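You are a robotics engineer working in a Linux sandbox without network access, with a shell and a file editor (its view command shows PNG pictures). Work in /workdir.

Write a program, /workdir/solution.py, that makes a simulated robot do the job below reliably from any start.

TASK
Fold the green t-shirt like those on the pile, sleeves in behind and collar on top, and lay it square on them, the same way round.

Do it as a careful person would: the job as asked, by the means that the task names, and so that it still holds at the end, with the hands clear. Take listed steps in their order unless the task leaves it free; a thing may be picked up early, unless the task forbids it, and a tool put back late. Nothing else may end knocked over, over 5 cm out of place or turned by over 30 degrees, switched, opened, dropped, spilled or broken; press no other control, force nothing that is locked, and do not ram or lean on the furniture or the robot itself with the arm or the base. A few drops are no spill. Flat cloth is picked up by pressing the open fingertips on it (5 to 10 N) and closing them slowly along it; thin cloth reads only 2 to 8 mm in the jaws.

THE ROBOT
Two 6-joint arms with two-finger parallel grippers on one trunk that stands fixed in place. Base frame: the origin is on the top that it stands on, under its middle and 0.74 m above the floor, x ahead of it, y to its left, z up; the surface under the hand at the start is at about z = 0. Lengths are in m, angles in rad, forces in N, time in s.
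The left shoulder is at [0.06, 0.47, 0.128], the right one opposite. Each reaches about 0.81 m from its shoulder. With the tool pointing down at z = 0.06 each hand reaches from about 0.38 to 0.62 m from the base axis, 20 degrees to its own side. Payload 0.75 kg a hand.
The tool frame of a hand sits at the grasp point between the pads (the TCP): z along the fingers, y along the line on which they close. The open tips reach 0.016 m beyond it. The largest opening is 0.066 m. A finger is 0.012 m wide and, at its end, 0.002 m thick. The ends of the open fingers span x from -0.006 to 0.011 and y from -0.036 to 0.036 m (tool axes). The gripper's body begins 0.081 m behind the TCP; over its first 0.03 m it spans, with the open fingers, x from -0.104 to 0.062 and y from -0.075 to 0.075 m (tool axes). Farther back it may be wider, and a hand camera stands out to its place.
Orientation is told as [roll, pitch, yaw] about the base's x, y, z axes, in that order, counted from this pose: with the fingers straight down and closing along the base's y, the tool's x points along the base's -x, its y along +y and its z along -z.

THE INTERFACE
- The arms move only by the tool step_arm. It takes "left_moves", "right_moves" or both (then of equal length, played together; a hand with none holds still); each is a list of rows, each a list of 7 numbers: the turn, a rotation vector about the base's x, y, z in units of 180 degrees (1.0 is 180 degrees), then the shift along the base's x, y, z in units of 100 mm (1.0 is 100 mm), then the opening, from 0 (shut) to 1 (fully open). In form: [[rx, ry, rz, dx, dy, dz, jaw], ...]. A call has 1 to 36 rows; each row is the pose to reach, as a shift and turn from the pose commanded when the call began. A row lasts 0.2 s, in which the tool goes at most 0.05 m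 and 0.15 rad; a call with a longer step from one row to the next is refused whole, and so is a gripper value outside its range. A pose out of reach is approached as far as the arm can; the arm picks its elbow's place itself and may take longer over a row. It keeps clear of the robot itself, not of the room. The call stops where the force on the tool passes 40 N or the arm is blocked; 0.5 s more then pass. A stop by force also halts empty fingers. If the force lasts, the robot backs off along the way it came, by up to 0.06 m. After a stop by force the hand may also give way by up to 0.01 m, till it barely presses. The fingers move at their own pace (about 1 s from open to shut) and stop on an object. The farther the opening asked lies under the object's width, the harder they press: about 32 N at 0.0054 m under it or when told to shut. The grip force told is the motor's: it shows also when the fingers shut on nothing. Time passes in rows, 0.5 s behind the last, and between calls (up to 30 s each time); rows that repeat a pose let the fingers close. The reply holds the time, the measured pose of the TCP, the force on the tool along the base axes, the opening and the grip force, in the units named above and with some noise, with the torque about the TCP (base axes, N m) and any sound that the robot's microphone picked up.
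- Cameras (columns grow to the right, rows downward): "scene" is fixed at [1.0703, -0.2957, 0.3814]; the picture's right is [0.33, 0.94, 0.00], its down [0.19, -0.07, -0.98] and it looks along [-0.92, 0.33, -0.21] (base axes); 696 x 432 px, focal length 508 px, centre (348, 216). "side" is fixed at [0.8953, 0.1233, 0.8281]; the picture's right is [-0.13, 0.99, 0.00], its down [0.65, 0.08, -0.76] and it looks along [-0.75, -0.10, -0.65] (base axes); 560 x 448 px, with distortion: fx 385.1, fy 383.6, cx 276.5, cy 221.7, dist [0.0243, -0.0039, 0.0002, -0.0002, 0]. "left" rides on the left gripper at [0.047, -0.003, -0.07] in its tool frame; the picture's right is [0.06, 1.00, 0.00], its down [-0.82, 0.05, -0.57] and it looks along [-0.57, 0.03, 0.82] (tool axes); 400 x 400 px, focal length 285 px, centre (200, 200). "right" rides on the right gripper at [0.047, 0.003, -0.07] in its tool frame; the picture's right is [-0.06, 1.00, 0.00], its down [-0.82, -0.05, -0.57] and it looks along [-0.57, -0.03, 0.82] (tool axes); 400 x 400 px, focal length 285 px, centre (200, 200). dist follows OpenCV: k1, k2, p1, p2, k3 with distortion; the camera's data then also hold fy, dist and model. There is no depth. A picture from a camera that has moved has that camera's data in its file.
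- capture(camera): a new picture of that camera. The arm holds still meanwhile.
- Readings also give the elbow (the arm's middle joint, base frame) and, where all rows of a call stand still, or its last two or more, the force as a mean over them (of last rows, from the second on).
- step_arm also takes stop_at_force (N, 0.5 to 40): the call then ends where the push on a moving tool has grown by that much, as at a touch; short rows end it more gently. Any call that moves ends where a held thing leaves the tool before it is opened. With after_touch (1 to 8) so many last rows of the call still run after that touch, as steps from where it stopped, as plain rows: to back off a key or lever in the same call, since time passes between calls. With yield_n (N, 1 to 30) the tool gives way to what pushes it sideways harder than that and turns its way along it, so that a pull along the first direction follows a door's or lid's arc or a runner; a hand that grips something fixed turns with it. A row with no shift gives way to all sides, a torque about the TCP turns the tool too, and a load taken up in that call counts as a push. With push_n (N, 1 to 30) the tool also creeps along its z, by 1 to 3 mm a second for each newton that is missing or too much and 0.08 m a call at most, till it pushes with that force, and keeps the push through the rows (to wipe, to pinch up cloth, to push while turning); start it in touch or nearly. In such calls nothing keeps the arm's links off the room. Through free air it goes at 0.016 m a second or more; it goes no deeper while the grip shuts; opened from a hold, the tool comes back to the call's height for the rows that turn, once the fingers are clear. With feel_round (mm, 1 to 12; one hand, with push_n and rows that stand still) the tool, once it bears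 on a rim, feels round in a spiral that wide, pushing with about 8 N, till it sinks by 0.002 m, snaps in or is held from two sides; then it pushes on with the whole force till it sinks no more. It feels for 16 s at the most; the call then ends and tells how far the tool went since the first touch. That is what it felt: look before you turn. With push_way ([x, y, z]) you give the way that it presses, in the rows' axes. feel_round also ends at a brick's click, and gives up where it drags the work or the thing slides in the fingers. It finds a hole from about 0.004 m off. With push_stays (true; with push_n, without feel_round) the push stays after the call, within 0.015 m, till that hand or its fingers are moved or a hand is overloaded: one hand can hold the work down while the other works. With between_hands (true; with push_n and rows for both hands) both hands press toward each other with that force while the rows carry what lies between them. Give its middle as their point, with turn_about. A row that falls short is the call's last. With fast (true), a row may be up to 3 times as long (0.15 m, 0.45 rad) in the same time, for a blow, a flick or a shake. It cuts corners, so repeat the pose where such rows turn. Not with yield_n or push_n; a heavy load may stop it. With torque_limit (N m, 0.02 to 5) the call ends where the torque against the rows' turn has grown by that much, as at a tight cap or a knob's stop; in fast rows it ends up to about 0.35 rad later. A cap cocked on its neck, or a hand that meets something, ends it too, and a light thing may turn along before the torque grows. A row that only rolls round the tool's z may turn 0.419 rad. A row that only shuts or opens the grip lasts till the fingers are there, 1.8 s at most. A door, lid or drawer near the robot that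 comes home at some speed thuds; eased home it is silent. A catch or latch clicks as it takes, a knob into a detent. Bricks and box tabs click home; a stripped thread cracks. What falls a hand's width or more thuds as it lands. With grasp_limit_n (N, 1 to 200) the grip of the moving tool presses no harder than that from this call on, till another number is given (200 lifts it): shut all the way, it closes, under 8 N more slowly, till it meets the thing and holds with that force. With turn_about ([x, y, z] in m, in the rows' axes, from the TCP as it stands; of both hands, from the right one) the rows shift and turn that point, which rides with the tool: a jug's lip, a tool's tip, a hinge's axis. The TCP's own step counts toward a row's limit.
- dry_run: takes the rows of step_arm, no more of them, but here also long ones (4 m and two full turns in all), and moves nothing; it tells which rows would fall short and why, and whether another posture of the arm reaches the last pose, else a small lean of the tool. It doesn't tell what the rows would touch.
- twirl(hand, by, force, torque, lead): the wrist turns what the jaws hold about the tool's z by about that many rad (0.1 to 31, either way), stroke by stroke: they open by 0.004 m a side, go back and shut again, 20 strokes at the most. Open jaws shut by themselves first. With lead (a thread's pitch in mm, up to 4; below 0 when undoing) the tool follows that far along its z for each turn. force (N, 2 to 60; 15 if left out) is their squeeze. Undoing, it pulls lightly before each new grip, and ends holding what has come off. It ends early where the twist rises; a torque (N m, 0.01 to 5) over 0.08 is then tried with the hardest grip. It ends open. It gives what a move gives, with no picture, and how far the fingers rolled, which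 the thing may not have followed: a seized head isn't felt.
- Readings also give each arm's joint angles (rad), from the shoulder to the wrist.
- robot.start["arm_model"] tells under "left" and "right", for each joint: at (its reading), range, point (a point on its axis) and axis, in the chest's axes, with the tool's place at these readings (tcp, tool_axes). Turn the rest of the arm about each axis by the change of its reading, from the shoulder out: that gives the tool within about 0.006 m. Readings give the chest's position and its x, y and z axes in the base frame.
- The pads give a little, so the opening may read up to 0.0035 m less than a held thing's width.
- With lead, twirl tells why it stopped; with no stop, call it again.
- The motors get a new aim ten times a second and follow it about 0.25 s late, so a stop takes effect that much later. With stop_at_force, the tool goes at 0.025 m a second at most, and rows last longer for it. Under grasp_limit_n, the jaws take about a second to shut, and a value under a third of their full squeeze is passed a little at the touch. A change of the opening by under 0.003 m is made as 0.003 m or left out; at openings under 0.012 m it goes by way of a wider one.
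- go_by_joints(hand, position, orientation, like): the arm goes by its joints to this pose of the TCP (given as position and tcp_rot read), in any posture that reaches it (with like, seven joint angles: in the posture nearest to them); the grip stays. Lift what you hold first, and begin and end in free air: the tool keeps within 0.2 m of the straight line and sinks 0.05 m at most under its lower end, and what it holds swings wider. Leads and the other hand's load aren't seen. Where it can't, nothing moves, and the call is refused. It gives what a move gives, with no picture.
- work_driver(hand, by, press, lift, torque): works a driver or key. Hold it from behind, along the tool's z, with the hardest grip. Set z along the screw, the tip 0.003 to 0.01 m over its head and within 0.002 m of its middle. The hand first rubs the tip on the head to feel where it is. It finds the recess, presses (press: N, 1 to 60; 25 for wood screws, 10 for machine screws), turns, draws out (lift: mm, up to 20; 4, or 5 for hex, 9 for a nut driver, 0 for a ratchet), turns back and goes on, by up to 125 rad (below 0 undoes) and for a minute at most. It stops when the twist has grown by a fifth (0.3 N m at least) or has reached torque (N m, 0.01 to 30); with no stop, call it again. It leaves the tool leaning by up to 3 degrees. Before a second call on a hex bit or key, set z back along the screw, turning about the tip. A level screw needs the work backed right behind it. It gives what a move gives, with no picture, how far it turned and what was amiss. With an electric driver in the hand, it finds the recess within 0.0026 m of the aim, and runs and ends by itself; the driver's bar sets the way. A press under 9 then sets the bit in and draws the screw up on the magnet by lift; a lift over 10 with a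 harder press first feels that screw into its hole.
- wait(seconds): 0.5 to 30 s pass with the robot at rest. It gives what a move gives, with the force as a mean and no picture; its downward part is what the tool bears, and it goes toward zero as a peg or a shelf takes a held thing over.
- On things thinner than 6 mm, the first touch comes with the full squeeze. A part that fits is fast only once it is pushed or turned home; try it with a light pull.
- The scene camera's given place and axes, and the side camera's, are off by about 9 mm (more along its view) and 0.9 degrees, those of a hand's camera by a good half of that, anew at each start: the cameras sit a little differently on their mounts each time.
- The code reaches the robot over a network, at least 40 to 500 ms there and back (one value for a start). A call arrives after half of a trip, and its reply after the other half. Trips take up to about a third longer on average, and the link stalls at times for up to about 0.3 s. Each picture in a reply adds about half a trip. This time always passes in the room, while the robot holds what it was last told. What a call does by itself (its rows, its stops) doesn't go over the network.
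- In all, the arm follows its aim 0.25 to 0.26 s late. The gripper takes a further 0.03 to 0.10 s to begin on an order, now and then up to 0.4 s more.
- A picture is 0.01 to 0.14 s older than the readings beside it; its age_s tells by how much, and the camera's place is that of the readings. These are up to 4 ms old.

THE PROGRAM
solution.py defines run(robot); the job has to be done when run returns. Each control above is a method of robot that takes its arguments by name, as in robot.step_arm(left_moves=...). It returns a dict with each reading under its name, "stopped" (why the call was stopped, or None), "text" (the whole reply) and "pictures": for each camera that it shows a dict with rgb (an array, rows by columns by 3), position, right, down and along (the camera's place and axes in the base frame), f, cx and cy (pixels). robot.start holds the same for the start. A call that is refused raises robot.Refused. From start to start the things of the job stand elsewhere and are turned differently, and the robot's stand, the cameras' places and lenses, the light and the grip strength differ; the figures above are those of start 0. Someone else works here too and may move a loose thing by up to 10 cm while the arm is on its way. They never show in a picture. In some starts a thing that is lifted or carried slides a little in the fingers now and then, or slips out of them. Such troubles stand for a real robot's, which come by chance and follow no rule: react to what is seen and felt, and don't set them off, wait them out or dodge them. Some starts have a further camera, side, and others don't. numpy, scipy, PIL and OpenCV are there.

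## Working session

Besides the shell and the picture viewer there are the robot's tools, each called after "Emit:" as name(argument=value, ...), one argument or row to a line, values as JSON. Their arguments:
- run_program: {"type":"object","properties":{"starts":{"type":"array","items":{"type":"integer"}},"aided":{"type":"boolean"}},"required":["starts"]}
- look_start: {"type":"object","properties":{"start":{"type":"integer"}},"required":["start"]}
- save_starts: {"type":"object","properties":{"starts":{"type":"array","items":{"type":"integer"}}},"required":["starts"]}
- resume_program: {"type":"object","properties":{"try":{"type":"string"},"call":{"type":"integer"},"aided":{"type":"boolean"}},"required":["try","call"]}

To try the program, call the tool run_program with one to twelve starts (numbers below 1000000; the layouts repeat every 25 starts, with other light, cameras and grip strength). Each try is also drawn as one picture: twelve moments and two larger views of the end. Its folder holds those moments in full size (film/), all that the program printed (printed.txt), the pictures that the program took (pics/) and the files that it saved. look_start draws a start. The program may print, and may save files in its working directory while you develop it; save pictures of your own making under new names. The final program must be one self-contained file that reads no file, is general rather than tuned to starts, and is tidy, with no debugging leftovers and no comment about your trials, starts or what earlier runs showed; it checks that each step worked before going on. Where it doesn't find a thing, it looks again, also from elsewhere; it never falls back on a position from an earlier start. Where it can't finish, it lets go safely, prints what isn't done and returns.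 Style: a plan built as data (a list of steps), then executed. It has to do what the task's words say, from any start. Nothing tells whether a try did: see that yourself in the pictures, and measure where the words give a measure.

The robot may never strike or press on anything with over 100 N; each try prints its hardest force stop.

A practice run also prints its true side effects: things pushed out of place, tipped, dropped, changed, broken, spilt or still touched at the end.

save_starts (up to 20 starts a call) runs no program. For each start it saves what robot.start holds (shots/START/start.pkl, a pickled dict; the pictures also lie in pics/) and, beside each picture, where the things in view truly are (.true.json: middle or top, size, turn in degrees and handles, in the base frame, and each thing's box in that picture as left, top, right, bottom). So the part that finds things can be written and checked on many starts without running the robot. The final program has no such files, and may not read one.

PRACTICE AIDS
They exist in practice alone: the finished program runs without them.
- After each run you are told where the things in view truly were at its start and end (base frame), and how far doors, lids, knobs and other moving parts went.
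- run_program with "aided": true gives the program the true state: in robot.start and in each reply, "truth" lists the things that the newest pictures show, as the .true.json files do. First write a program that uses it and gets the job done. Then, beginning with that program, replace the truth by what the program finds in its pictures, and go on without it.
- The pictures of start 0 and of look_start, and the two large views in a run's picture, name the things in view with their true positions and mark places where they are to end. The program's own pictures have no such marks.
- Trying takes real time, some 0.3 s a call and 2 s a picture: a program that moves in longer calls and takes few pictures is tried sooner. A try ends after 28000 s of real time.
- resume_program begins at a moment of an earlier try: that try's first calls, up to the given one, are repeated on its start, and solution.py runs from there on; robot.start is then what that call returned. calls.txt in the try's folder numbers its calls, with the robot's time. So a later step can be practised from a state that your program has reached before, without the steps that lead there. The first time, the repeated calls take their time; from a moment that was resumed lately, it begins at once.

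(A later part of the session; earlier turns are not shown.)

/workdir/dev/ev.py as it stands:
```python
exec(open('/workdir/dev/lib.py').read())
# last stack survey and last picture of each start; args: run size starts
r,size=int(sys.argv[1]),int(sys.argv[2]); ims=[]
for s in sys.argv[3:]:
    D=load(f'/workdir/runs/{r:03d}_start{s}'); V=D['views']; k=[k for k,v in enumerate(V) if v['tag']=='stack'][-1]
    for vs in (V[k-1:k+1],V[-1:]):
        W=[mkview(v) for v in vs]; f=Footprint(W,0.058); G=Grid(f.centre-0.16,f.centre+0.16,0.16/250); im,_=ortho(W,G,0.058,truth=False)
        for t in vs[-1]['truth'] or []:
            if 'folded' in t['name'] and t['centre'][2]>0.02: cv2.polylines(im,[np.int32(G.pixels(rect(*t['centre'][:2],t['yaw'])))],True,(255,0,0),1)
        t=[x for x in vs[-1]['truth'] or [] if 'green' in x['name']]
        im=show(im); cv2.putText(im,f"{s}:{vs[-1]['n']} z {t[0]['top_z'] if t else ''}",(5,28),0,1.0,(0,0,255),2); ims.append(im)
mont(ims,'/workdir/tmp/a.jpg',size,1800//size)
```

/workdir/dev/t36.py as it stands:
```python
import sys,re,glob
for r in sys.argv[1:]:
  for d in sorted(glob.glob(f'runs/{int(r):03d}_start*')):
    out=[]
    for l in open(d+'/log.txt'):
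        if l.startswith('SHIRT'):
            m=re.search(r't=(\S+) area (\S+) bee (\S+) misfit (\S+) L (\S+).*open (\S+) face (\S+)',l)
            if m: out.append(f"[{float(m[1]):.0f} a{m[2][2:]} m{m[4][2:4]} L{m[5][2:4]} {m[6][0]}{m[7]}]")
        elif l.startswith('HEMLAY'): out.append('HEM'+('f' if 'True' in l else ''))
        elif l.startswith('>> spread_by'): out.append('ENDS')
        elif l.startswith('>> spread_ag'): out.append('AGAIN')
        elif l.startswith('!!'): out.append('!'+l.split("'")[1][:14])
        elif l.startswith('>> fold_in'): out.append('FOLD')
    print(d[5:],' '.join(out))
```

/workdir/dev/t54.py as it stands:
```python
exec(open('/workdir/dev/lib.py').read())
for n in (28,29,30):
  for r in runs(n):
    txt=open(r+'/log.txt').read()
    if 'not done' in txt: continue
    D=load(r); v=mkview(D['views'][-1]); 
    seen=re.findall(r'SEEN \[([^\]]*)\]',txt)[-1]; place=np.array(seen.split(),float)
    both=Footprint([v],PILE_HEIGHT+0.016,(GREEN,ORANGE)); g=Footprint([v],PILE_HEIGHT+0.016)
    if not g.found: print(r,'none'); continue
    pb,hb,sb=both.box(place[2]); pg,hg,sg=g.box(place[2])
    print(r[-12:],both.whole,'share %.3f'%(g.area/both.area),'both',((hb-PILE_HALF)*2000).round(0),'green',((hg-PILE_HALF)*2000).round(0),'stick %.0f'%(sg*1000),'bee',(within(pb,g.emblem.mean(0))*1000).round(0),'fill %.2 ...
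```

Emit:
run_program(
  starts=[199,200,202,204,207,208,213,214,217,218,220,221],
  aided=true,
)

```text
start 199: the program ran to its end; ended at 557 s after 230 calls; force stops 0; side effects: none; picture: runs/032_start199/film.png
truly, at the start (base frame, m): green t-shirt middle [0.145, -0.052, 0.029], its own corners (two of the hem, then the upper outer ends) [[0.173, -0.093, 0.001], [0.157, -0.048, 0.001], [0.198, 0.026, 0.002], [0.058, -0.108, 0.005]], the middle of its top edge [0.105, -0.013, 0.002], 22% lying open
truly, at the end (base frame, m): green t-shirt middle [0.577, 0.379, 0.055], its own corners (two of the hem, then the upper outer ends) [[0.544, 0.431, 0.043], [0.577, 0.461, 0.047], [0.527, 0.379, 0.064], [0.535, 0.401, 0.043]], the middle of its top edge [0.499, 0.482, 0.043], 32% lying open; folded t-shirt middle [0.575, 0.399, 0.031], turned 50.0 degrees; folded t-shirt middle [0.565, 0.393, 0.01], turned 49.0 degrees

start 200: the program ran to its end; ended at 970 s after 442 calls; force stops 1, the hardest at 41 N; side effects: none; picture: runs/032_start200/film.png
truly, at the start (base frame, m): green t-shirt middle [0.274, -0.116, 0.029], its own corners (two of the hem, then the upper outer ends) [[0.322, -0.105, 0.001], [0.274, -0.103, 0.001], [0.22, -0.038, 0.002], [0.294, -0.217, 0.005]], the middle of its top edge [0.223, -0.139, 0.002], 22% lying open
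truly, at the end (base frame, m): green t-shirt middle [0.335, -0.233, 0.032], its own corners (two of the hem, then the upper outer ends) [[0.396, -0.166, 0.001], [0.354, -0.206, 0.001], [0.306, -0.256, 0.009], [0.309, -0.304, 0.001]], the middle of its top edge [0.219, -0.219, 0.002], 19% lying open; folded t-shirt middle [0.308, 0.487, 0.031], turned 87.0 degrees; folded t-shirt middle [0.31, 0.49, 0.01], turned 87.0 degrees

start 202: the program ran to its end; ended at 561 s after 262 calls; force stops 0; side effects: none; picture: runs/032_start202/film.png
truly, at the start (base frame, m): green t-shirt middle [0.357, 0.249, 0.029], its own corners (two of the hem, then the upper outer ends) [[0.307, 0.249, 0.001], [0.354, 0.237, 0.001], [0.391, 0.161, 0.002], [0.36, 0.352, 0.005]], the middle of its top edge [0.412, 0.26, 0.002], 21% lying open; folded t-shirt middle [0.293, -0.383, 0.031], turned -89.0 degrees; folded t-shirt middle [0.291, -0.38, 0.01], turned -91.0 degrees
truly, at the end (base frame, m): green t-shirt middle [0.284, -0.385, 0.055], its own corners (two of the hem, then the upper outer ends) [[0.321, -0.339, 0.051], [0.313, -0.372, 0.049], [0.347, -0.353, 0.043], [0.315, -0.42, 0.056]], the middle of its top edge [0.419, -0.379, 0.042], 32% lying open; folded t-shirt middle [0.302, -0.385, 0.031], turned -89.0 degrees; folded t-shirt middle [0.304, -0.384, 0.01], turned -89.0 degrees

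start 204: the program ran to its end; ended at 882 s after 385 calls; force stops 0; side effects: none; picture: runs/032_start204/film.png
truly, at the start (base frame, m): green t-shirt middle [0.434, -0.159, 0.029], its own corners (two of the hem, then the upper outer ends) [[0.481, -0.144, 0.001], [0.433, -0.147, 0.001], [0.374, -0.087, 0.002], [0.464, -0.258, 0.005]], the middle of its top edge [0.385, -0.187, 0.002], 22% lying open
truly, at the end (base frame, m): green t-shirt middle [0.425, 0.483, 0.053], its own corners (two of the hem, then the upper outer ends) [[0.367, 0.493, 0.043], [0.356, 0.543, 0.049], [0.363, 0.461, 0.051], [0.417, 0.488, 0.045]], the middle of its top edge [0.298, 0.504, 0.044], 31% lying open; folded t-shirt middle [0.404, 0.495, 0.031], turned 79.0 degrees; folded t-shirt middle [0.405, 0.496, 0.01], turned 77.0 degrees

start 207: the program ran to its end; ended at 425 s after 185 calls; force stops 0; side effects: none; picture: runs/032_start207/film.png
truly, at the start (base frame, m): green t-shirt middle [0.401, 0.183, 0.029], its own corners (two of the hem, then the upper outer ends) [[0.352, 0.193, 0.001], [0.395, 0.171, 0.001], [0.416, 0.089, 0.002], [0.426, 0.283, 0.005]], the middle of its top edge [0.457, 0.182, 0.002], 22% lying open; folded t-shirt middle [0.343, -0.433, 0.031], turned -89.0 degrees; folded t-shirt middle [0.341, -0.43, 0.01], turned -91.0 degrees
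truly, at the end (base frame, m): green t-shirt middle [0.338, -0.437, 0.053], its own corners (two of the hem, then the upper outer ends) [[0.43, -0.39, 0.046], [0.41, -0.457, 0.052], [0.39, -0.431, 0.05], [0.359, -0.454, 0.059]], the middle of its top edge [0.458, -0.434, 0.043], 32% lying open; folded t-shirt middle [0.349, -0.437, 0.031], turned -93.0 degrees; folded t-shirt middle [0.348, -0.437, 0.01], turned -93.0 degrees

start 208: the program ran to its end; ended at 876 s after 382 calls; force stops 1, the hardest at 40 N; side effects: none; picture: runs/032_start208/film.png
truly, at the start (base frame, m): green t-shirt middle [0.418, -0.06, 0.029], its own corners (two of the hem, then the upper outer ends) [[0.466, -0.071, 0.001], [0.424, -0.048, 0.001], [0.404, 0.034, 0.002], [0.393, -0.16, 0.005]], the middle of its top edge [0.362, -0.058, 0.002], 22% lying open
truly, at the end (base frame, m): green t-shirt middle [0.435, 0.478, 0.052], its own corners (two of the hem, then the upper outer ends) [[0.345, 0.459, 0.043], [0.369, 0.506, 0.043], [0.387, 0.464, 0.058], [0.447, 0.501, 0.047]], the middle of its top edge [0.313, 0.49, 0.043], 31% lying open; folded t-shirt middle [0.432, 0.485, 0.01], turned 78.0 degrees

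start 213: the program ran to its end; ended at 431 s after 225 calls; force stops 0; side effects: none; picture: runs/032_start213/film.png
truly, at the start (base frame, m): green t-shirt middle [0.167, 0.055, 0.029], its own corners (two of the hem, then the upper outer ends) [[0.134, 0.018, 0.001], [0.174, 0.044, 0.001], [0.256, 0.022, 0.002], [0.092, 0.126, 0.005]], the middle of its top edge [0.195, 0.103, 0.002], 22% lying open; folded t-shirt middle [0.549, -0.417, 0.031], turned -44.0 degrees; folded t-shirt middle [0.545, -0.416, 0.01], turned -46.0 degrees
truly, at the end (base frame, m): green t-shirt middle [0.545, -0.43, 0.056], its own corners (two of the hem, then the upper outer ends) [[0.57, -0.364, 0.058], [0.606, -0.388, 0.047], [0.564, -0.367, 0.042], [0.588, -0.461, 0.064]], the middle of its top edge [0.629, -0.347, 0.043], 27% lying open; folded t-shirt middle [0.545, -0.423, 0.031], turned -50.0 degrees; folded t-shirt middle [0.546, -0.428, 0.01], turned -50.0 degrees

start 214: the program ran to its end; ended at 949 s after 435 calls; force stops 0; side effects: none; picture: runs/032_start214/film.png
truly, at the start (base frame, m): green t-shirt middle [0.278, 0.267, 0.029], its own corners (two of the hem, then the upper outer ends) [[0.238, 0.239, 0.001], [0.283, 0.255, 0.001], [0.357, 0.214, 0.002], [0.222, 0.353, 0.005]], the middle of its top edge [0.317, 0.307, 0.002], 22% lying open; folded t-shirt middle [0.293, -0.383, 0.031], turned -89.0 degrees; folded t-shirt middle [0.291, -0.38, 0.01], turned -91.0 degrees
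truly, at the end (base frame, m): green t-shirt middle [0.294, -0.387, 0.054], its own corners (two of the hem, then the upper outer ends) [[0.37, -0.337, 0.051], [0.316, -0.383, 0.048], [0.354, -0.372, 0.043], [0.312, -0.389, 0.059]], the middle of its top edge [0.402, -0.39, 0.043], 31% lying open; folded t-shirt middle [0.313, -0.383, 0.031], turned -89.0 degrees; folded t-shirt middle [0.315, -0.381, 0.01], turned -90.0 degrees

start 217: the program ran to its end; ended at 1023 s after 464 calls; force stops 0; side effects: none; picture: runs/032_start217/film.png
truly, at the start (base frame, m): green t-shirt middle [0.407, -0.14, 0.029], its own corners (two of the hem, then the upper outer ends) [[0.455, -0.148, 0.001], [0.411, -0.129, 0.001], [0.386, -0.048, 0.002], [0.388, -0.242, 0.005]], the middle of its top edge [0.35, -0.143, 0.002], 22% lying open
truly, at the end (base frame, m): green t-shirt middle [0.567, 0.011, 0.019], its own corners (two of the hem, then the upper outer ends) [[0.543, -0.054, 0.002], [0.535, -0.041, 0.019], [0.592, 0.007, 0.037], [0.507, -0.004, 0.001]], the middle of its top edge [0.592, -0.1, 0.002], 22% lying open; folded t-shirt middle [0.399, 0.484, 0.031], turned 82.0 degrees; folded t-shirt middle [0.396, 0.493, 0.01], turned 82.0 degrees

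start 218: the program ran to its end; ended at 674 s after 283 calls; force stops 0; side effects: none; picture: runs/032_start218/film.png
truly, at the start (base frame, m): green t-shirt middle [0.39, 0.235, 0.029], its own corners (two of the hem, then the upper outer ends) [[0.342, 0.221, 0.001], [0.391, 0.223, 0.001], [0.449, 0.161, 0.002], [0.363, 0.335, 0.005]], the middle of its top edge [0.439, 0.262, 0.002], 21% lying open; folded t-shirt middle [0.343, -0.433, 0.031], turned -89.0 degrees; folded t-shirt middle [0.341, -0.43, 0.01], turned -91.0 degrees
truly, at the end (base frame, m): green t-shirt middle [0.328, -0.432, 0.057], its own corners (two of the hem, then the upper outer ends) [[0.389, -0.409, 0.05], [0.371, -0.41, 0.051], [0.376, -0.425, 0.048], [0.341, -0.466, 0.064]], the middle of its top edge [0.426, -0.44, 0.047], 27% lying open; folded t-shirt middle [0.336, -0.434, 0.031], turned -89.0 degrees; folded t-shirt middle [0.336, -0.433, 0.01], turned -89.0 degrees

start 220: the program ran to its end; ended at 964 s after 423 calls; force stops 0; side effects: none; picture: runs/032_start220/film.png
truly, at the start (base frame, m): green t-shirt middle [0.413, 0.197, 0.029], its own corners (two of the hem, then the upper outer ends) [[0.366, 0.182, 0.001], [0.414, 0.185, 0.001], [0.474, 0.125, 0.002], [0.382, 0.296, 0.005]], the middle of its top edge [0.461, 0.225, 0.002], 22% lying open; folded t-shirt middle [0.343, -0.433, 0.031], turned -89.0 degrees; folded t-shirt middle [0.341, -0.43, 0.01], turned -91.0 degrees
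truly, at the end (base frame, m): green t-shirt middle [0.289, -0.028, 0.007], its own corners (two of the hem, then the upper outer ends) [[0.287, -0.167, 0.018], [0.232, -0.118, 0.002], [0.165, 0.189, 0.014], [0.517, -0.088, 0.007]], the middle of its top edge [0.382, 0.124, 0.002], 70% lying open; folded t-shirt middle [0.33, -0.423, 0.031], turned -89.0 degrees; folded t-shirt middle [0.335, -0.426, 0.01], turned -89.0 degrees

start 221: the program ran to its end; ended at 399 s after 190 calls; force stops 0; side effects: none; picture: runs/032_start221/film.png
truly, at the start (base frame, m): green t-shirt middle [0.321, -0.133, 0.029], its own corners (two of the hem, then the upper outer ends) [[0.37, -0.138, 0.001], [0.325, -0.121, 0.001], [0.295, -0.042, 0.002], [0.308, -0.236, 0.005]], the middle of its top edge [0.265, -0.139, 0.002], 22% lying open
truly, at the end (base frame, m): green t-shirt middle [0.326, 0.474, 0.054], its own corners (two of the hem, then the upper outer ends) [[0.232, 0.448, 0.043], [0.26, 0.498, 0.053], [0.285, 0.441, 0.056], [0.316, 0.473, 0.043]], the middle of its top edge [0.209, 0.468, 0.043], 28% lying open; folded t-shirt middle [0.31, 0.486, 0.031], turned 89.0 degrees; folded t-shirt middle [0.309, 0.485, 0.01], turned 89.0 degrees
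```

```bash
cd /workdir; cp tmp/solution_031.py solution.py; S="199 200 202 204 207 208 213 214 217 218 220 221"; for s in $S; do echo "== $s"; grep "STACKERR\|DEMAND\|setback\|stopped in" runs/032_start$s/log.txt | cut -c1-150; done; python dev/t47.py 032; python dev/t36.py 032; python dev/t54.py >/dev/null; python dev/ev.py 32 400 199 202 204 207 208 213 214 218 221
```

```text
== 199
DEMAND failed: found no way to slide the pile
setback in 'slide the pile between the arms': found no way to slide the pile
STACKERR False 0.016 [ 12.  12.  -6.   3. -17. -17.  13.  -0.] bee [-0.021  0.001] beyond 0.016 pile [0.326 0.036 3.142]
STACKERR True 0.018 [ -0.  -0.  16.   7. -13. -13.  11.   4.] bee [-0.034 -0.01 ] beyond 0.016 pile [0.326 0.036 3.142]
STACKERR True 0.022 [ -9.   2.  16.   9.  14. -13.  11.   6.] bee [-0.034 -0.009] beyond 0.016 pile [0.326 0.036 3.142]
== 200
      TEXT ['stopped in row 30 (right hand): the held thing left the tool; the commanded pose is now the measured one']
!! lay_by_hem Trouble('stopped in row 30 (right hand): the held thing left the tool; the commanded pose is now the measured one')
STACKERR False 0.016 [ 26.  26. -25. -44. -13. -13. -15.  -2.] bee [ 0.003 -0.006] beyond 0.029 pile [ 0.344  0.039 -3.049]
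STACKERR True 0.018 [-15. -15.   0.  15.  -6.  -6.  -7.   4.] bee [-0.041 -0.007] beyond 0.016 pile [ 0.344  0.039 -3.049]
STACKERR False 0.022 [ -9. -20.   1.  14. -28. -30.  -8.   5.] bee [-0.039  0.001] beyond 0.014 pile [ 0.344  0.039 -3.049]
STACKERR False 0.02 [-11. -19.  -2.  11. -45. -21. -17.  -2.] bee [-0.041 -0.011] beyond 0.013 pile [ 0.344  0.039 -3.049]
STACKERR False 0.022 [-16. -16.   0.  19.   1.   1.  -1.   1.] bee [-0.032 -0.032] beyond 0.019 pile [ 0.344  0.039 -3.049]
setback in 'lay the shirt on the pile': the shirt does not lie square on the pile
      TEXT ['stopped in row 3 (right hand): the force on the tool passed its limit at 41 N (the readings are from after the stop); the commanded pose 
!! clear_lane Trouble('stopped in row 3 (right hand): the force on the tool passed its limit at 41 N (the readings are from after the stop); the comma
setback in 'clear the space between the arms': stopped in row 3 (right hand): the force on the tool passed its limit at 41 N (the readings are from af
setback in 'lay the shirt flat, face up': the time is up
== 202
STACKERR True 0.016 [ 10.  10.   4.   9.  -2.  -2. -10.   1.] bee [-0.024 -0.004] beyond 0.014 pile [ 0.324 -0.002 -0.194]
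STACKERR True 0.022 [ 5. 12.  5. 10.  0.  2. -5.  6.] bee [-0.022  0.001] beyond 0.013 pile [ 0.324 -0.002 -0.194]
== 204
STACKERR False 0.016 [23. 23.  1. 10. -2. -2.  4. 20.] bee [-0.013  0.008] beyond 0.023 pile [0.331 0.04  3.087]
DEMAND failed: the lower half has slipped out
setback in 'lay the shirt on the pile': the lower half has slipped out
STACKERR False 0.016 [  7.   7. -11.  -5.  -8.  -8.   5.  17.] bee [-0.023  0.001] beyond 0.017 pile [0.33  0.04  3.272]
STACKERR True 0.018 [-4. -4.  1. 13. -3. -3.  2.  0.] bee [-0.042 -0.006] beyond 0.014 pile [0.33  0.04  3.272]
STACKERR True 0.022 [-1. -6. -1. 13.  3. -3.  3.  2.] bee [-0.042 -0.006] beyond 0.013 pile [0.33  0.04  3.272]
== 207
STACKERR True 0.016 [ 6.  6. -3.  3. 12. 12.  9. -6.] bee [-0.032  0.006] beyond 0.012 pile [0.335 0.018 0.023]
STACKERR True 0.022 [-8.  2.  3.  3. 19. 14.  5. -2.] bee [-0.035  0.003] beyond 0.019 pile [0.335 0.018 0.023]
== 208
STACKERR False 0.016 [  5.   5. -21. -12.  -0.  -0.  -1.  19.] bee [-0.014  0.002] beyond 0.021 pile [ 0.318  0.037 -3.157]
STACKERR False 0.018 [-11. -11.  -3.  20.   4.   4.  -5.   3.] bee [-0.038 -0.   ] beyond 0.021 pile [ 0.318  0.037 -3.157]
STACKERR False 0.02 [-19. -19.  -1.  30.   0.   0.  -3.   5.] bee [-0.045 -0.001] beyond 0.030 pile [ 0.318  0.037 -3.157]
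STACKERR False 0.022 [-25. -25.   5.  24. -14. -14.  -3.  -3.] bee [-0.049 -0.011] beyond 0.024 pile [ 0.318  0.037 -3.157]
setback in 'lay the shirt on the pile': the shirt does not lie square on the pile
      TEXT ['stopped in row 3 (right hand): the force on the tool passed its limit at 40 N (the readings are from after the stop); the commanded pose 
STACKERR True 0.016 [ 10.  10. -15. -12.  -5.  -5.   6.  13.] bee [-0.024  0.007] beyond 0.014 pile [ 0.348  0.017 -3.254]
STACKERR True 0.022 [ 13.   6. -15. -12.   4.  -4.  10.  12.] bee [-0.023  0.007] beyond 0.015 pile [ 0.348  0.017 -3.254]
== 213
STACKERR True 0.016 [  6.   6.  -4. -10. -12. -12.  -1.  -7.] bee [-0.027 -0.003] beyond 0.008 pile [0.317 0.006 0.196]
STACKERR True 0.022 [ -3.   8.  -8. -11.  -8.  -3.  -5.  -3.] bee [-0.024  0.   ] beyond 0.008 pile [0.317 0.006 0.196]
== 214
DEMAND failed: the shirt's front is creased
setback in 'fold its sides and sleeves behind': the shirt's front is creased
STACKERR False 0.016 [  4.   4. -11. -14.   7.   7.   8.  -1.] bee [-0.015  0.   ] beyond 0.010 pile [ 0.329 -0.003 -0.189]
STACKERR False 0.018 [-29. -29.   0.  15.   5.   5.  -2.  11.] bee [-0.033 -0.003] beyond 0.015 pile [ 0.329 -0.003 -0.189]
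STACKERR True 0.02 [-10. -10.  -2.   6.   6.   6.  11.   5.] bee [-0.028  0.001] beyond 0.012 pile [ 0.329 -0.003 -0.189]
STACKERR True 0.022 [-9. -8. -2.  5. -3.  1. 15. 11.] bee [-0.029 -0.001] beyond 0.015 pile [ 0.329 -0.003 -0.189]
== 217
STACKERR False 0.016 [  8.   8. -10.   5.  17.  17. -12.  -9.] bee [-0.021  0.001] beyond 0.017 pile [0.344 0.054 3.284]
STACKERR False 0.018 [-18. -18.  10.  30. -10. -10.   9.   9.] bee [-0.045  0.028] beyond 0.030 pile [0.344 0.054 3.284]
STACKERR False 0.02 [-8. -8. -0. 21. 10. 10.  2.  9.] bee [-0.033 -0.   ] beyond 0.022 pile [0.344 0.054 3.284]
STACKERR False 0.022 [-12. -12.   1.  23.  -5.  -5.  -1.   8.] bee [-0.033 -0.001] beyond 0.023 pile [0.344 0.054 3.284]
setback in 'lay the shirt on the pile': the shirt does not lie square on the pile
DEMAND failed: the shirt is not folded at the right length
setback in 'fold its sides and sleeves behind': the shirt is not folded at the right length
setback in 'lay the shirt on the pile': the time is up
== 218
STACKERR True 0.016 [  9.   9. -13. -12.   2.   2.  -9.  -7.] bee [-0.019  0.004] beyond 0.011 pile [0.323 0.021 0.03 ]
STACKERR True 0.022 [ -6.   9. -15. -14.  -8.  -2.  -5.  -7.] bee [-0.017  0.003] beyond 0.009 pile [0.323 0.021 0.03 ]
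== 220
STACKERR True 0.018 [-2. -2. -4.  6. -1. -1. -0.  1.] bee [-0.028  0.006] beyond 0.006 pile [0.329 0.02  0.069]
STACKERR False 0.022 [ -3.   3. -29.   4.  14.   3.  -1.   2.] bee [-0.028  0.002] beyond 0.015 pile [0.329 0.02  0.069]
STACKERR True 0.02 [-3. -3.  2. -7. -9. -9.  2. 13.] bee [-0.026  0.007] beyond 0.015 pile [0.329 0.02  0.069]
STACKERR False 0.022 [-14.  -1.  -0. -10.  -8. -30.   1.  23.] bee [-0.024  0.005] beyond 0.025 pile [0.329 0.02  0.069]
DEMAND failed: the lower half has slipped out
setback in 'lay the shirt on the pile': the lower half has slipped out
setback in 'lay the shirt flat, face up': the time is up
== 221
STACKERR True 0.016 [-0. -0.  1.  1. -8. -8.  2. -7.] bee [-0.033  0.004] beyond 0.006 pile [ 0.326  0.038 -3.043]
STACKERR True 0.022 [-7. -9.  2.  0. -3. -7. -2. -5.] bee [-0.035 -0.   ] beyond 0.004 pile [ 0.326  0.038 -3.043]
32 199 -1 L 0.241 bee [-148.   10.] neck [-10.  -4.] hem [ -81.  133. -107. -162.] ct [-73.  95.] lt [-219.  104.] g [5.1 5.1] | L 0.225 bend 2 hem u [-91. -65.] stick 12
32 200 -1 L 0.222 bee [-146.    7.] neck [-12.  11.] hem [ -49.  146.  -32. -135.] ct [-71.  95.] lt [-207.  106.] g [6.5 6.1] | L 0.208 bend 1 hem u [ 14. -16.] stick 9
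32 202 1 L 0.242 bee [-155.    0.] neck [-3.  4.] hem [-113.  123.  -75. -149.] ct [-77.  96.] lt [-222.  107.] g [4.8 4.1] | L 0.231 bend 4 hem u [-96. -81.] stick 12
32 204 -1 L 0.233 bee [-145.   -7.] neck [ 2. -9.] hem [-111.  160. -107. -135.] ct [-79.  96.] lt [-221.  109.] g [5.5 7. ] | L 0.236 bend 2 hem u [-82. -92.] stick 11
32 204 -1 L 0.231 bee [-149.   -3.] neck [ -1. -11.] hem [ -55.  133.  -82. -153.] ct [-72.  98.] lt [-211.  107.] g [6.3 4. ] | L 0.215 bend 2 hem u [-61. -52.] stick 9
32 207 1 L 0.231 bee [-155.   -7.] neck [-6.  4.] hem [ -31.  135.  -73. -146.] ct [-76.  97.] lt [-207.  107.] g [6.7 4.5] | L 0.225 bend 2 hem u [-21. -33.] stick 11
32 208 -1 L 0.227 bee [-146.   -4.] neck [-7. -2.] hem [ -57.  141.  -51. -159.] ct [-65.  98.] lt [-204.  108.] g [4.8 5.1] | L 0.199 bend 4 hem u [-44. -31.] stick 8
32 208 -1 L 0.227 bee [-148.    1.] neck [-6. -3.] hem [ -62.  171.  -30. -134.] ct [-72.  97.] lt [-215.  107.] g [6.6 4.8] | L 0.211 bend 1 hem u [-21. -43.] stick 14
32 213 1 L 0.227 bee [-148.    2.] neck [-1.  2.] hem [ -60.  134.  -67. -146.] ct [-78.  98.] lt [-213.  106.] g [4.8 6.8] | L 0.223 bend 2 hem u [-50. -55.] stick 11
32 214 1 L 0.234 bee [-152.   -7.] neck [2. 4.] hem [ -44.  144.  -91. -135.] ct [-79.  98.] lt [-213.  107.] g [4.9 3.8] | L 0.200 bend 5 hem u [-12. -56.] stick 8
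32 217 -1 L 0.24 bee [-150.   -8.] neck [3. 1.] hem [ -82.  141.  -72. -160.] ct [-75.  97.] lt [-223.  106.] g [4.3 5.4] | L 0.231 bend 2 hem u [-71. -89.] stick 13
32 217 -1 L 0.228 bee [-147.   -1.] neck [-12.  -1.] hem [ -76.  120.  -50. -146.] ct [-67.  99.] lt [-212.  106.] g [4.9 5.7] | L 0.200 bend 3 hem u [-44. -57.] stick 7
32 218 1 L 0.228 bee [-147.    3.] neck [-5. -2.] hem [ -59.  140.  -91. -132.] ct [-82.  97.] lt [-214.  106.] g [4.3 5.5] | L 0.188 bend 3 hem u [-30. -64.] stick 9
32 220 1 L 0.228 bee [-148.   -9.] neck [-3. -2.] hem [ -27.  125.  -52. -168.] ct [-85.  97.] lt [-208.  106.] g [5.2 5.5] | L 0.216 bend 2 hem u [-29. -57.] stick 10
32 221 -1 L 0.222 bee [-145.    3.] neck [ 3. -1.] hem [ -52.  157.  -12. -139.] ct [-70.  95.] lt [-212.  107.] g [5.4 5. ] | L 0.221 bend 2 hem u [-25. -57.] stick 14
032_start199 [68 a030 m40 L15 F0] ENDS [175 a105 m13 L36 F-1] HEMf [206 a098 m08 L29 F1] HEM [236 a124 m05 L38 T1] FOLD [236 a124 m05 L38 T1] [266 a077 m11 L23 F1] !found no way t
032_start200 [65 a031 m37 L14 F-1] ENDS [147 a087 m15 L35 F-1] HEMf [178 a099 m14 L38 F1] HEM [206 a114 m08 L38 F1] HEM [239 a120 m13 L40 T1] !stopped in row [269 a039 m28 L17 F0] ENDS [349 a076 m16 L19 F0] AGAIN [384 a054 m34 L26 F0] ENDS [448 a075 m28 L14 F0] AGAIN [484 a091 m21 L40 F-1] AGAIN [517 a069 m13 L16 F0] HEMf [544 a053 m22 L16 F0] ENDS [633 a075 m21 L32 F1] AGAIN [667 a100 m03 L29 F0] HEMf [697 a109 m03 L38 T1] FOLD [697 a109 m03 L38 T1] [727 a073 m18 L22 F1] !the fingers sh !the shirt does [888 a040 m27 L16 F-1] !stopped in row [902 a034 m26 L15 F1] [930 a032 m32 L14 F1]
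032_start202 [64 a032 m35 L16 F0] ENDS [150 a089 m16 L35 F-1] AGAIN [186 a086 m02 L25 F0] HEMf [218 a113 m05 L37 T-1] HEMf [244 a113 m07 L35 F1] ENDS [308 a110 m04 L34 F-1] HEMf [339 a112 m11 L39 T-1] HEMf [366 a117 m01 L36 T1] HEM [396 a128 m03 L39 T1] FOLD [396 a128 m03 L39 T1] [421 a079 m13 L23 F1]
032_start204 [69 a033 m33 L15 F0] ENDS [201 a095 m14 L33 F-1] HEMf [234 a110 m09 L38 F1] HEM [268 a128 m04 L39 T1] FOLD [268 a128 m04 L39 T1] [298 a076 m14 L22 F1] !the lower half [426 a045 m18 L18 F1] [451 a032 m37 L16 F1] [495 a031 m38 L16 F1] ENDS [586 a091 m19 L40 F1] AGAIN [622 a088 m05 L26 F0] HEMf [654 a105 m10 L38 F1] HEM [685 a125 m07 L40 T1] FOLD [685 a125 m07 L40 T1] [711 a073 m12 L22 F1]
032_start207 [76 a033 m34 L15 F0] ENDS [172 a090 m19 L21 F1] AGAIN [211 a089 m02 L25 F-1] HEMf [245 a110 m04 L36 T1] FOLD [245 a110 m04 L36 T1] [276 a075 m18 L22 F1]
032_start208 [68 a030 m36 L12 F0] ENDS [155 a102 m03 L31 F0] HEMf [184 a098 m13 L33 F1] HEM [214 a126 m04 L40 T1] HEM [243 a133 m03 L42 T1] FOLD [243 a133 m03 L42 T1] [273 a074 m14 L22 F1] !the shirt does [468 a040 m26 L18 F1] [494 a033 m36 L16 F1] [555 a033 m36 L16 F1] ENDS [642 a102 m21 L34 F1] AGAIN [677 a092 m05 L27 F0] HEMf [708 a114 m05 L37 T1] FOLD [708 a114 m05 L37 T1] [738 a074 m15 L22 F1]
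032_start213 [61 a032 m36 L14 F-1] ENDS [157 a070 m20 L20 F0] AGAIN [186 a099 m03 L30 F0] HEMf [216 a105 m07 L37 T-1] HEMf [241 a114 m06 L36 T1] HEM [270 a133 m03 L40 T1] FOLD [270 a133 m03 L40 T1] [298 a077 m20 L20 F1]
032_start214 [63 a033 m37 L17 F0] ENDS [149 a072 m15 L13 F-1] AGAIN [180 a062 m27 L35 F-1] ENDS [240 a074 m17 L23 F1] AGAIN [274 a056 m23 L19 F0] ENDS [334 a065 m18 L18 F-1] ENDS [386 a078 m15 L22 F0] AGAIN [421 a080 m14 L25 F1] HEM [455 a094 m09 L32 F1] HEM [491 a115 m03 L38 T1] FOLD [491 a115 m03 L38 T1] [520 a072 m10 L23 F1] !s front is cre [520 a073 m10 L23 F1] HEM [548 a071 m09 L22 F1] HEM [576 a073 m12 L22 F1] HEM [604 a074 m13 L23 F1] ENDS [665 a097 m17 L24 F1] AGAIN [701 a090 m03 L26 F0] HEMf [731 a101 m15 L38 T1] FOLD [731 a101 m15 L38 T1] [760 a070 m13 L22 F1]
032_start217 [63 a032 m31 L13 F0] ENDS [145 a095 m04 L28 F0] HEMf [172 a111 m08 L37 T-1] HEMf [198 a105 m12 L34 F1] HEM [227 a130 m04 L41 T1] FOLD [227 a130 m04 L41 T1] [252 a076 m10 L23 F1] !the shirt does [443 a041 m23 L16 F1] [471 a033 m33 L13 F1] [523 a033 m33 L13 F1] ENDS [601 a112 m04 L34 F-1] HEMf [631 a101 m09 L35 F1] HEM [659 a111 m09 L37 T1] FOLD [659 a111 m09 L37 T1] [688 a066 m11 L20 F1] !the shirt is n [688 a067 m11 L20 F1] HEM [716 a071 m15 L21 F1] ENDS [777 a077 m14 L20 F-1] HEMf [804 a087 m10 L25 F1] HEM [839 a123 m04 L36 F1] HEM [871 a121 m04 L36 T1] FOLD [871 a121 m04 L36 T1] [899 a077 m18 L22 F1]
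032_start218 [78 a033 m36 L16 F0] ENDS [223 a059 m23 L19 F1] ENDS [316 a062 m13 L21 F0] ENDS [385 a080 m16 L23 F1] AGAIN [422 a096 m05 L30 F0] HEMf [457 a104 m08 L36 F1] HEM [487 a111 m06 L38 T1] FOLD [487 a111 m06 L38 T1] [519 a070 m12 L22 F1]
032_start220 [70 a031 m37 L15 F0] ENDS [160 a086 m19 L21 F1] AGAIN [195 a093 m02 L28 F0] HEMf [225 a095 m14 L34 F1] HEM [258 a120 m08 L39 T1] HEM [292 a132 m06 L41 T1] FOLD [292 a132 m06 L41 T1] [322 a072 m18 L21 F1] !the fingers sh !the lower half [513 a050 m11 L16 F1] [538 a026 m50 L14 F1] [620 a025 m50 L14 F1] ENDS !the fingers sh [642 a025 m51 L14 F1] ENDS !the fingers sh [663 a025 m52 L14 F1] ENDS !the fingers sh [685 a028 m44 L14 F1] ENDS !the fingers sh [706 a025 m51 L14 F1] ENDS !the fingers sh [728 a025 m51 L14 F1] ENDS [823 a075 m16 L18 F0] AGAIN [863 a095 m04 L28 F0] HEMf [896 a094 m16 L30 F0] ENDS
032_start221 [66 a029 m40 L12 F-1] ENDS [177 a103 m16 L28 F1] AGAIN [211 a089 m06 L27 F0] HEMf [242 a117 m04 L37 T1] FOLD [242 a117 m04 L37 T1] [271 a070 m10 L21 F1]
```

View /workdir/tmp/a.jpg

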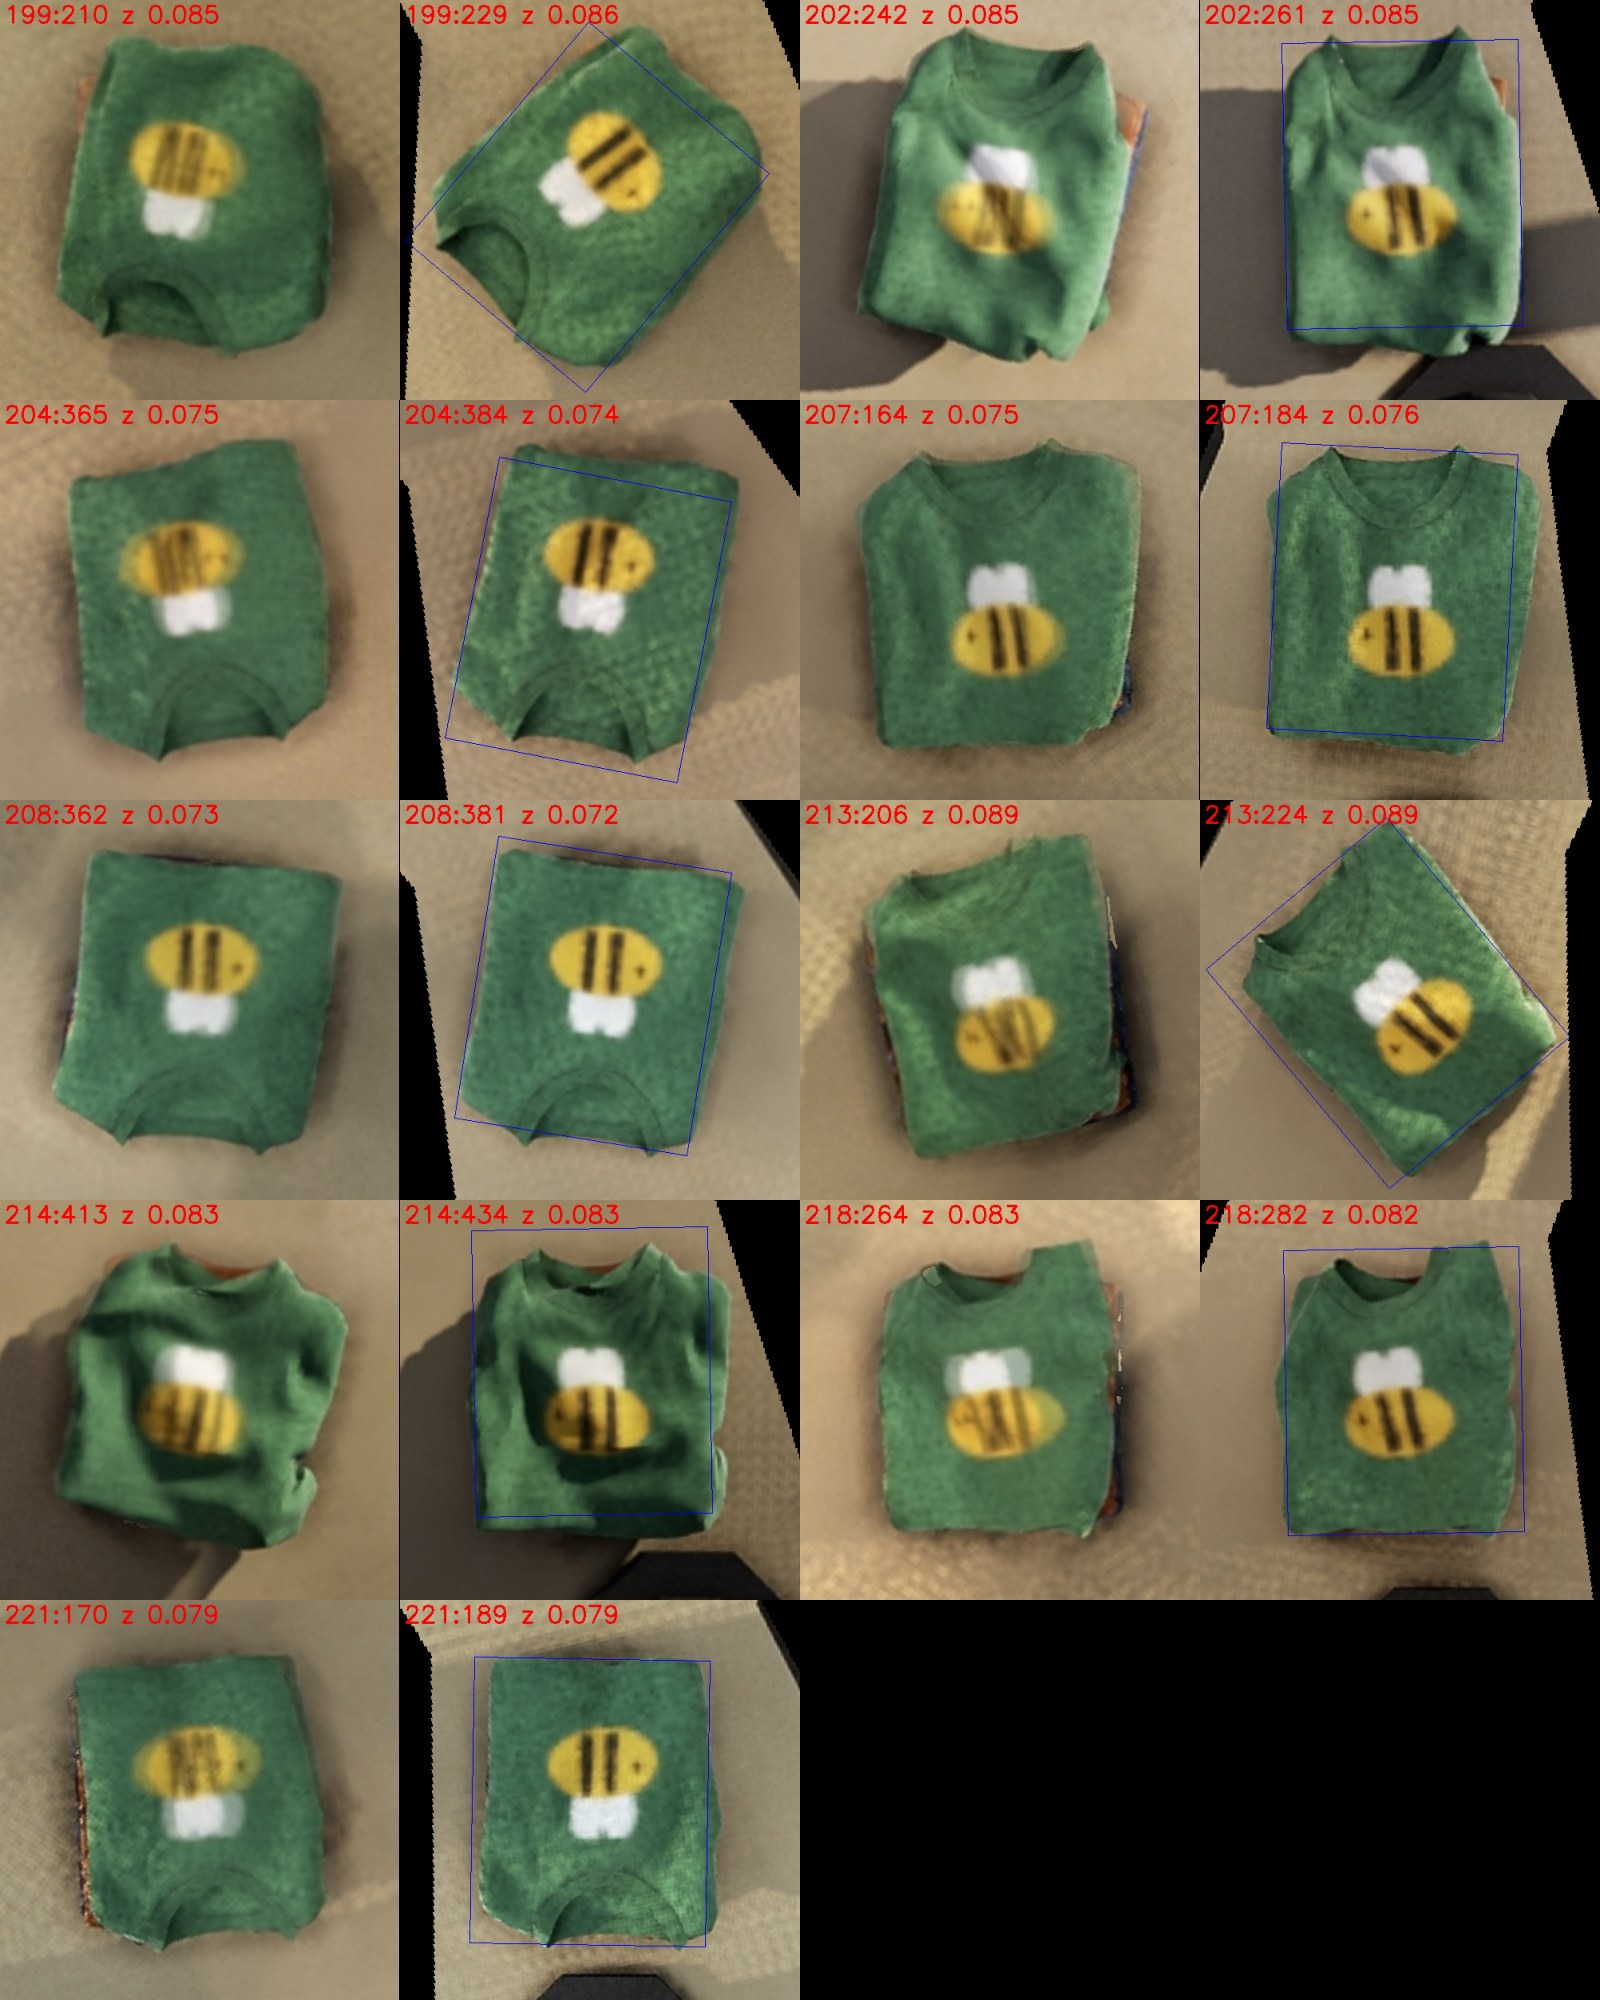

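```bash
cd /workdir && cmp solution.py tmp/solution_031.py && echo same && wc -l solution.py && diff -r tmp/src_031 src | head -150
```

```text
same
1550 solution.py
diff -r tmp/src_031/g_pile.py src/g_pile.py
59c59
<     if norm(xy - SHOULDER[hand][:2]) < 0.7:
---
>     if 0.21 < norm(xy - SHOULDER[hand][:2]) < 0.7:
141c141
<             return job.demand(scatters < 1.7, "found no way to slide the pile", 0)
---
>             return job.demand(scatters < 1.7 + 0.08 * job.setbacks, "found no way to slide the pile", 0)
diff -r tmp/src_031/i_fold.py src/i_fold.py
11,12c11,12
< HALF_LENGTH, UNDER_PRINT, MOST_UNDER_PRINT = 0.218, np.array([0.072, 0.064]), 0.085
< EDGE_HOLD, FOLD_HOLD, SHOULDER_HOLD, CHEST_HOLD = 0.012, 0.014, 0.035, 0.058
---
> HALF_LENGTH, UNDER_PRINT, MOST_UNDER_PRINT = 0.228, np.array([0.082, 0.074]), 0.095
> EDGE_HOLD, FOLD_HOLD, SHOULDER_HOLD, CHEST_HOLD = 0.012, 0.014, 0.052, 0.076
27,28c27,29
< # Over the pile, the hand that is stretched farther trails: what each hand adds on the way out and on the way back.
< STACK_TRIMS = {"left": (0.007, 0.001), "right": (-0.022, -0.005)}
---
> # Over the pile, the hand that is stretched farther trails: what each hand adds on the way out and on the way back;
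> # and what is added to both at the collar end and at the lower end.
> STACK_TRIMS, END_TRIMS = {"left": (0.007, 0.001), "right": (-0.022, -0.005)}, (-0.003, 0.002)
135c136
<     job.demand(0.208 < layout.length < 0.243 and layout.length + u < MOST_UNDER_PRINT,
---
>     job.demand(0.216 < layout.length < 0.25 and layout.length + u < MOST_UNDER_PRINT,
201,202c202,204
<     up, trims = towards(job.pile[2]), {hand: np.array(trim) for hand, trim in STACK_TRIMS.items()}
<     middle, inset, layout = job.pile[:2] - 0.005 * up, 0.0, see_parcel(job)
---
>     up = towards(job.pile[2])
>     trims = {hand: np.add(STACK_TRIMS[hand], trim) for hand, trim in zip(roles(job), END_TRIMS)}
>     middle, inset, layout = job.pile[:2] - 0.002 * up, 0.0, see_parcel(job)
```

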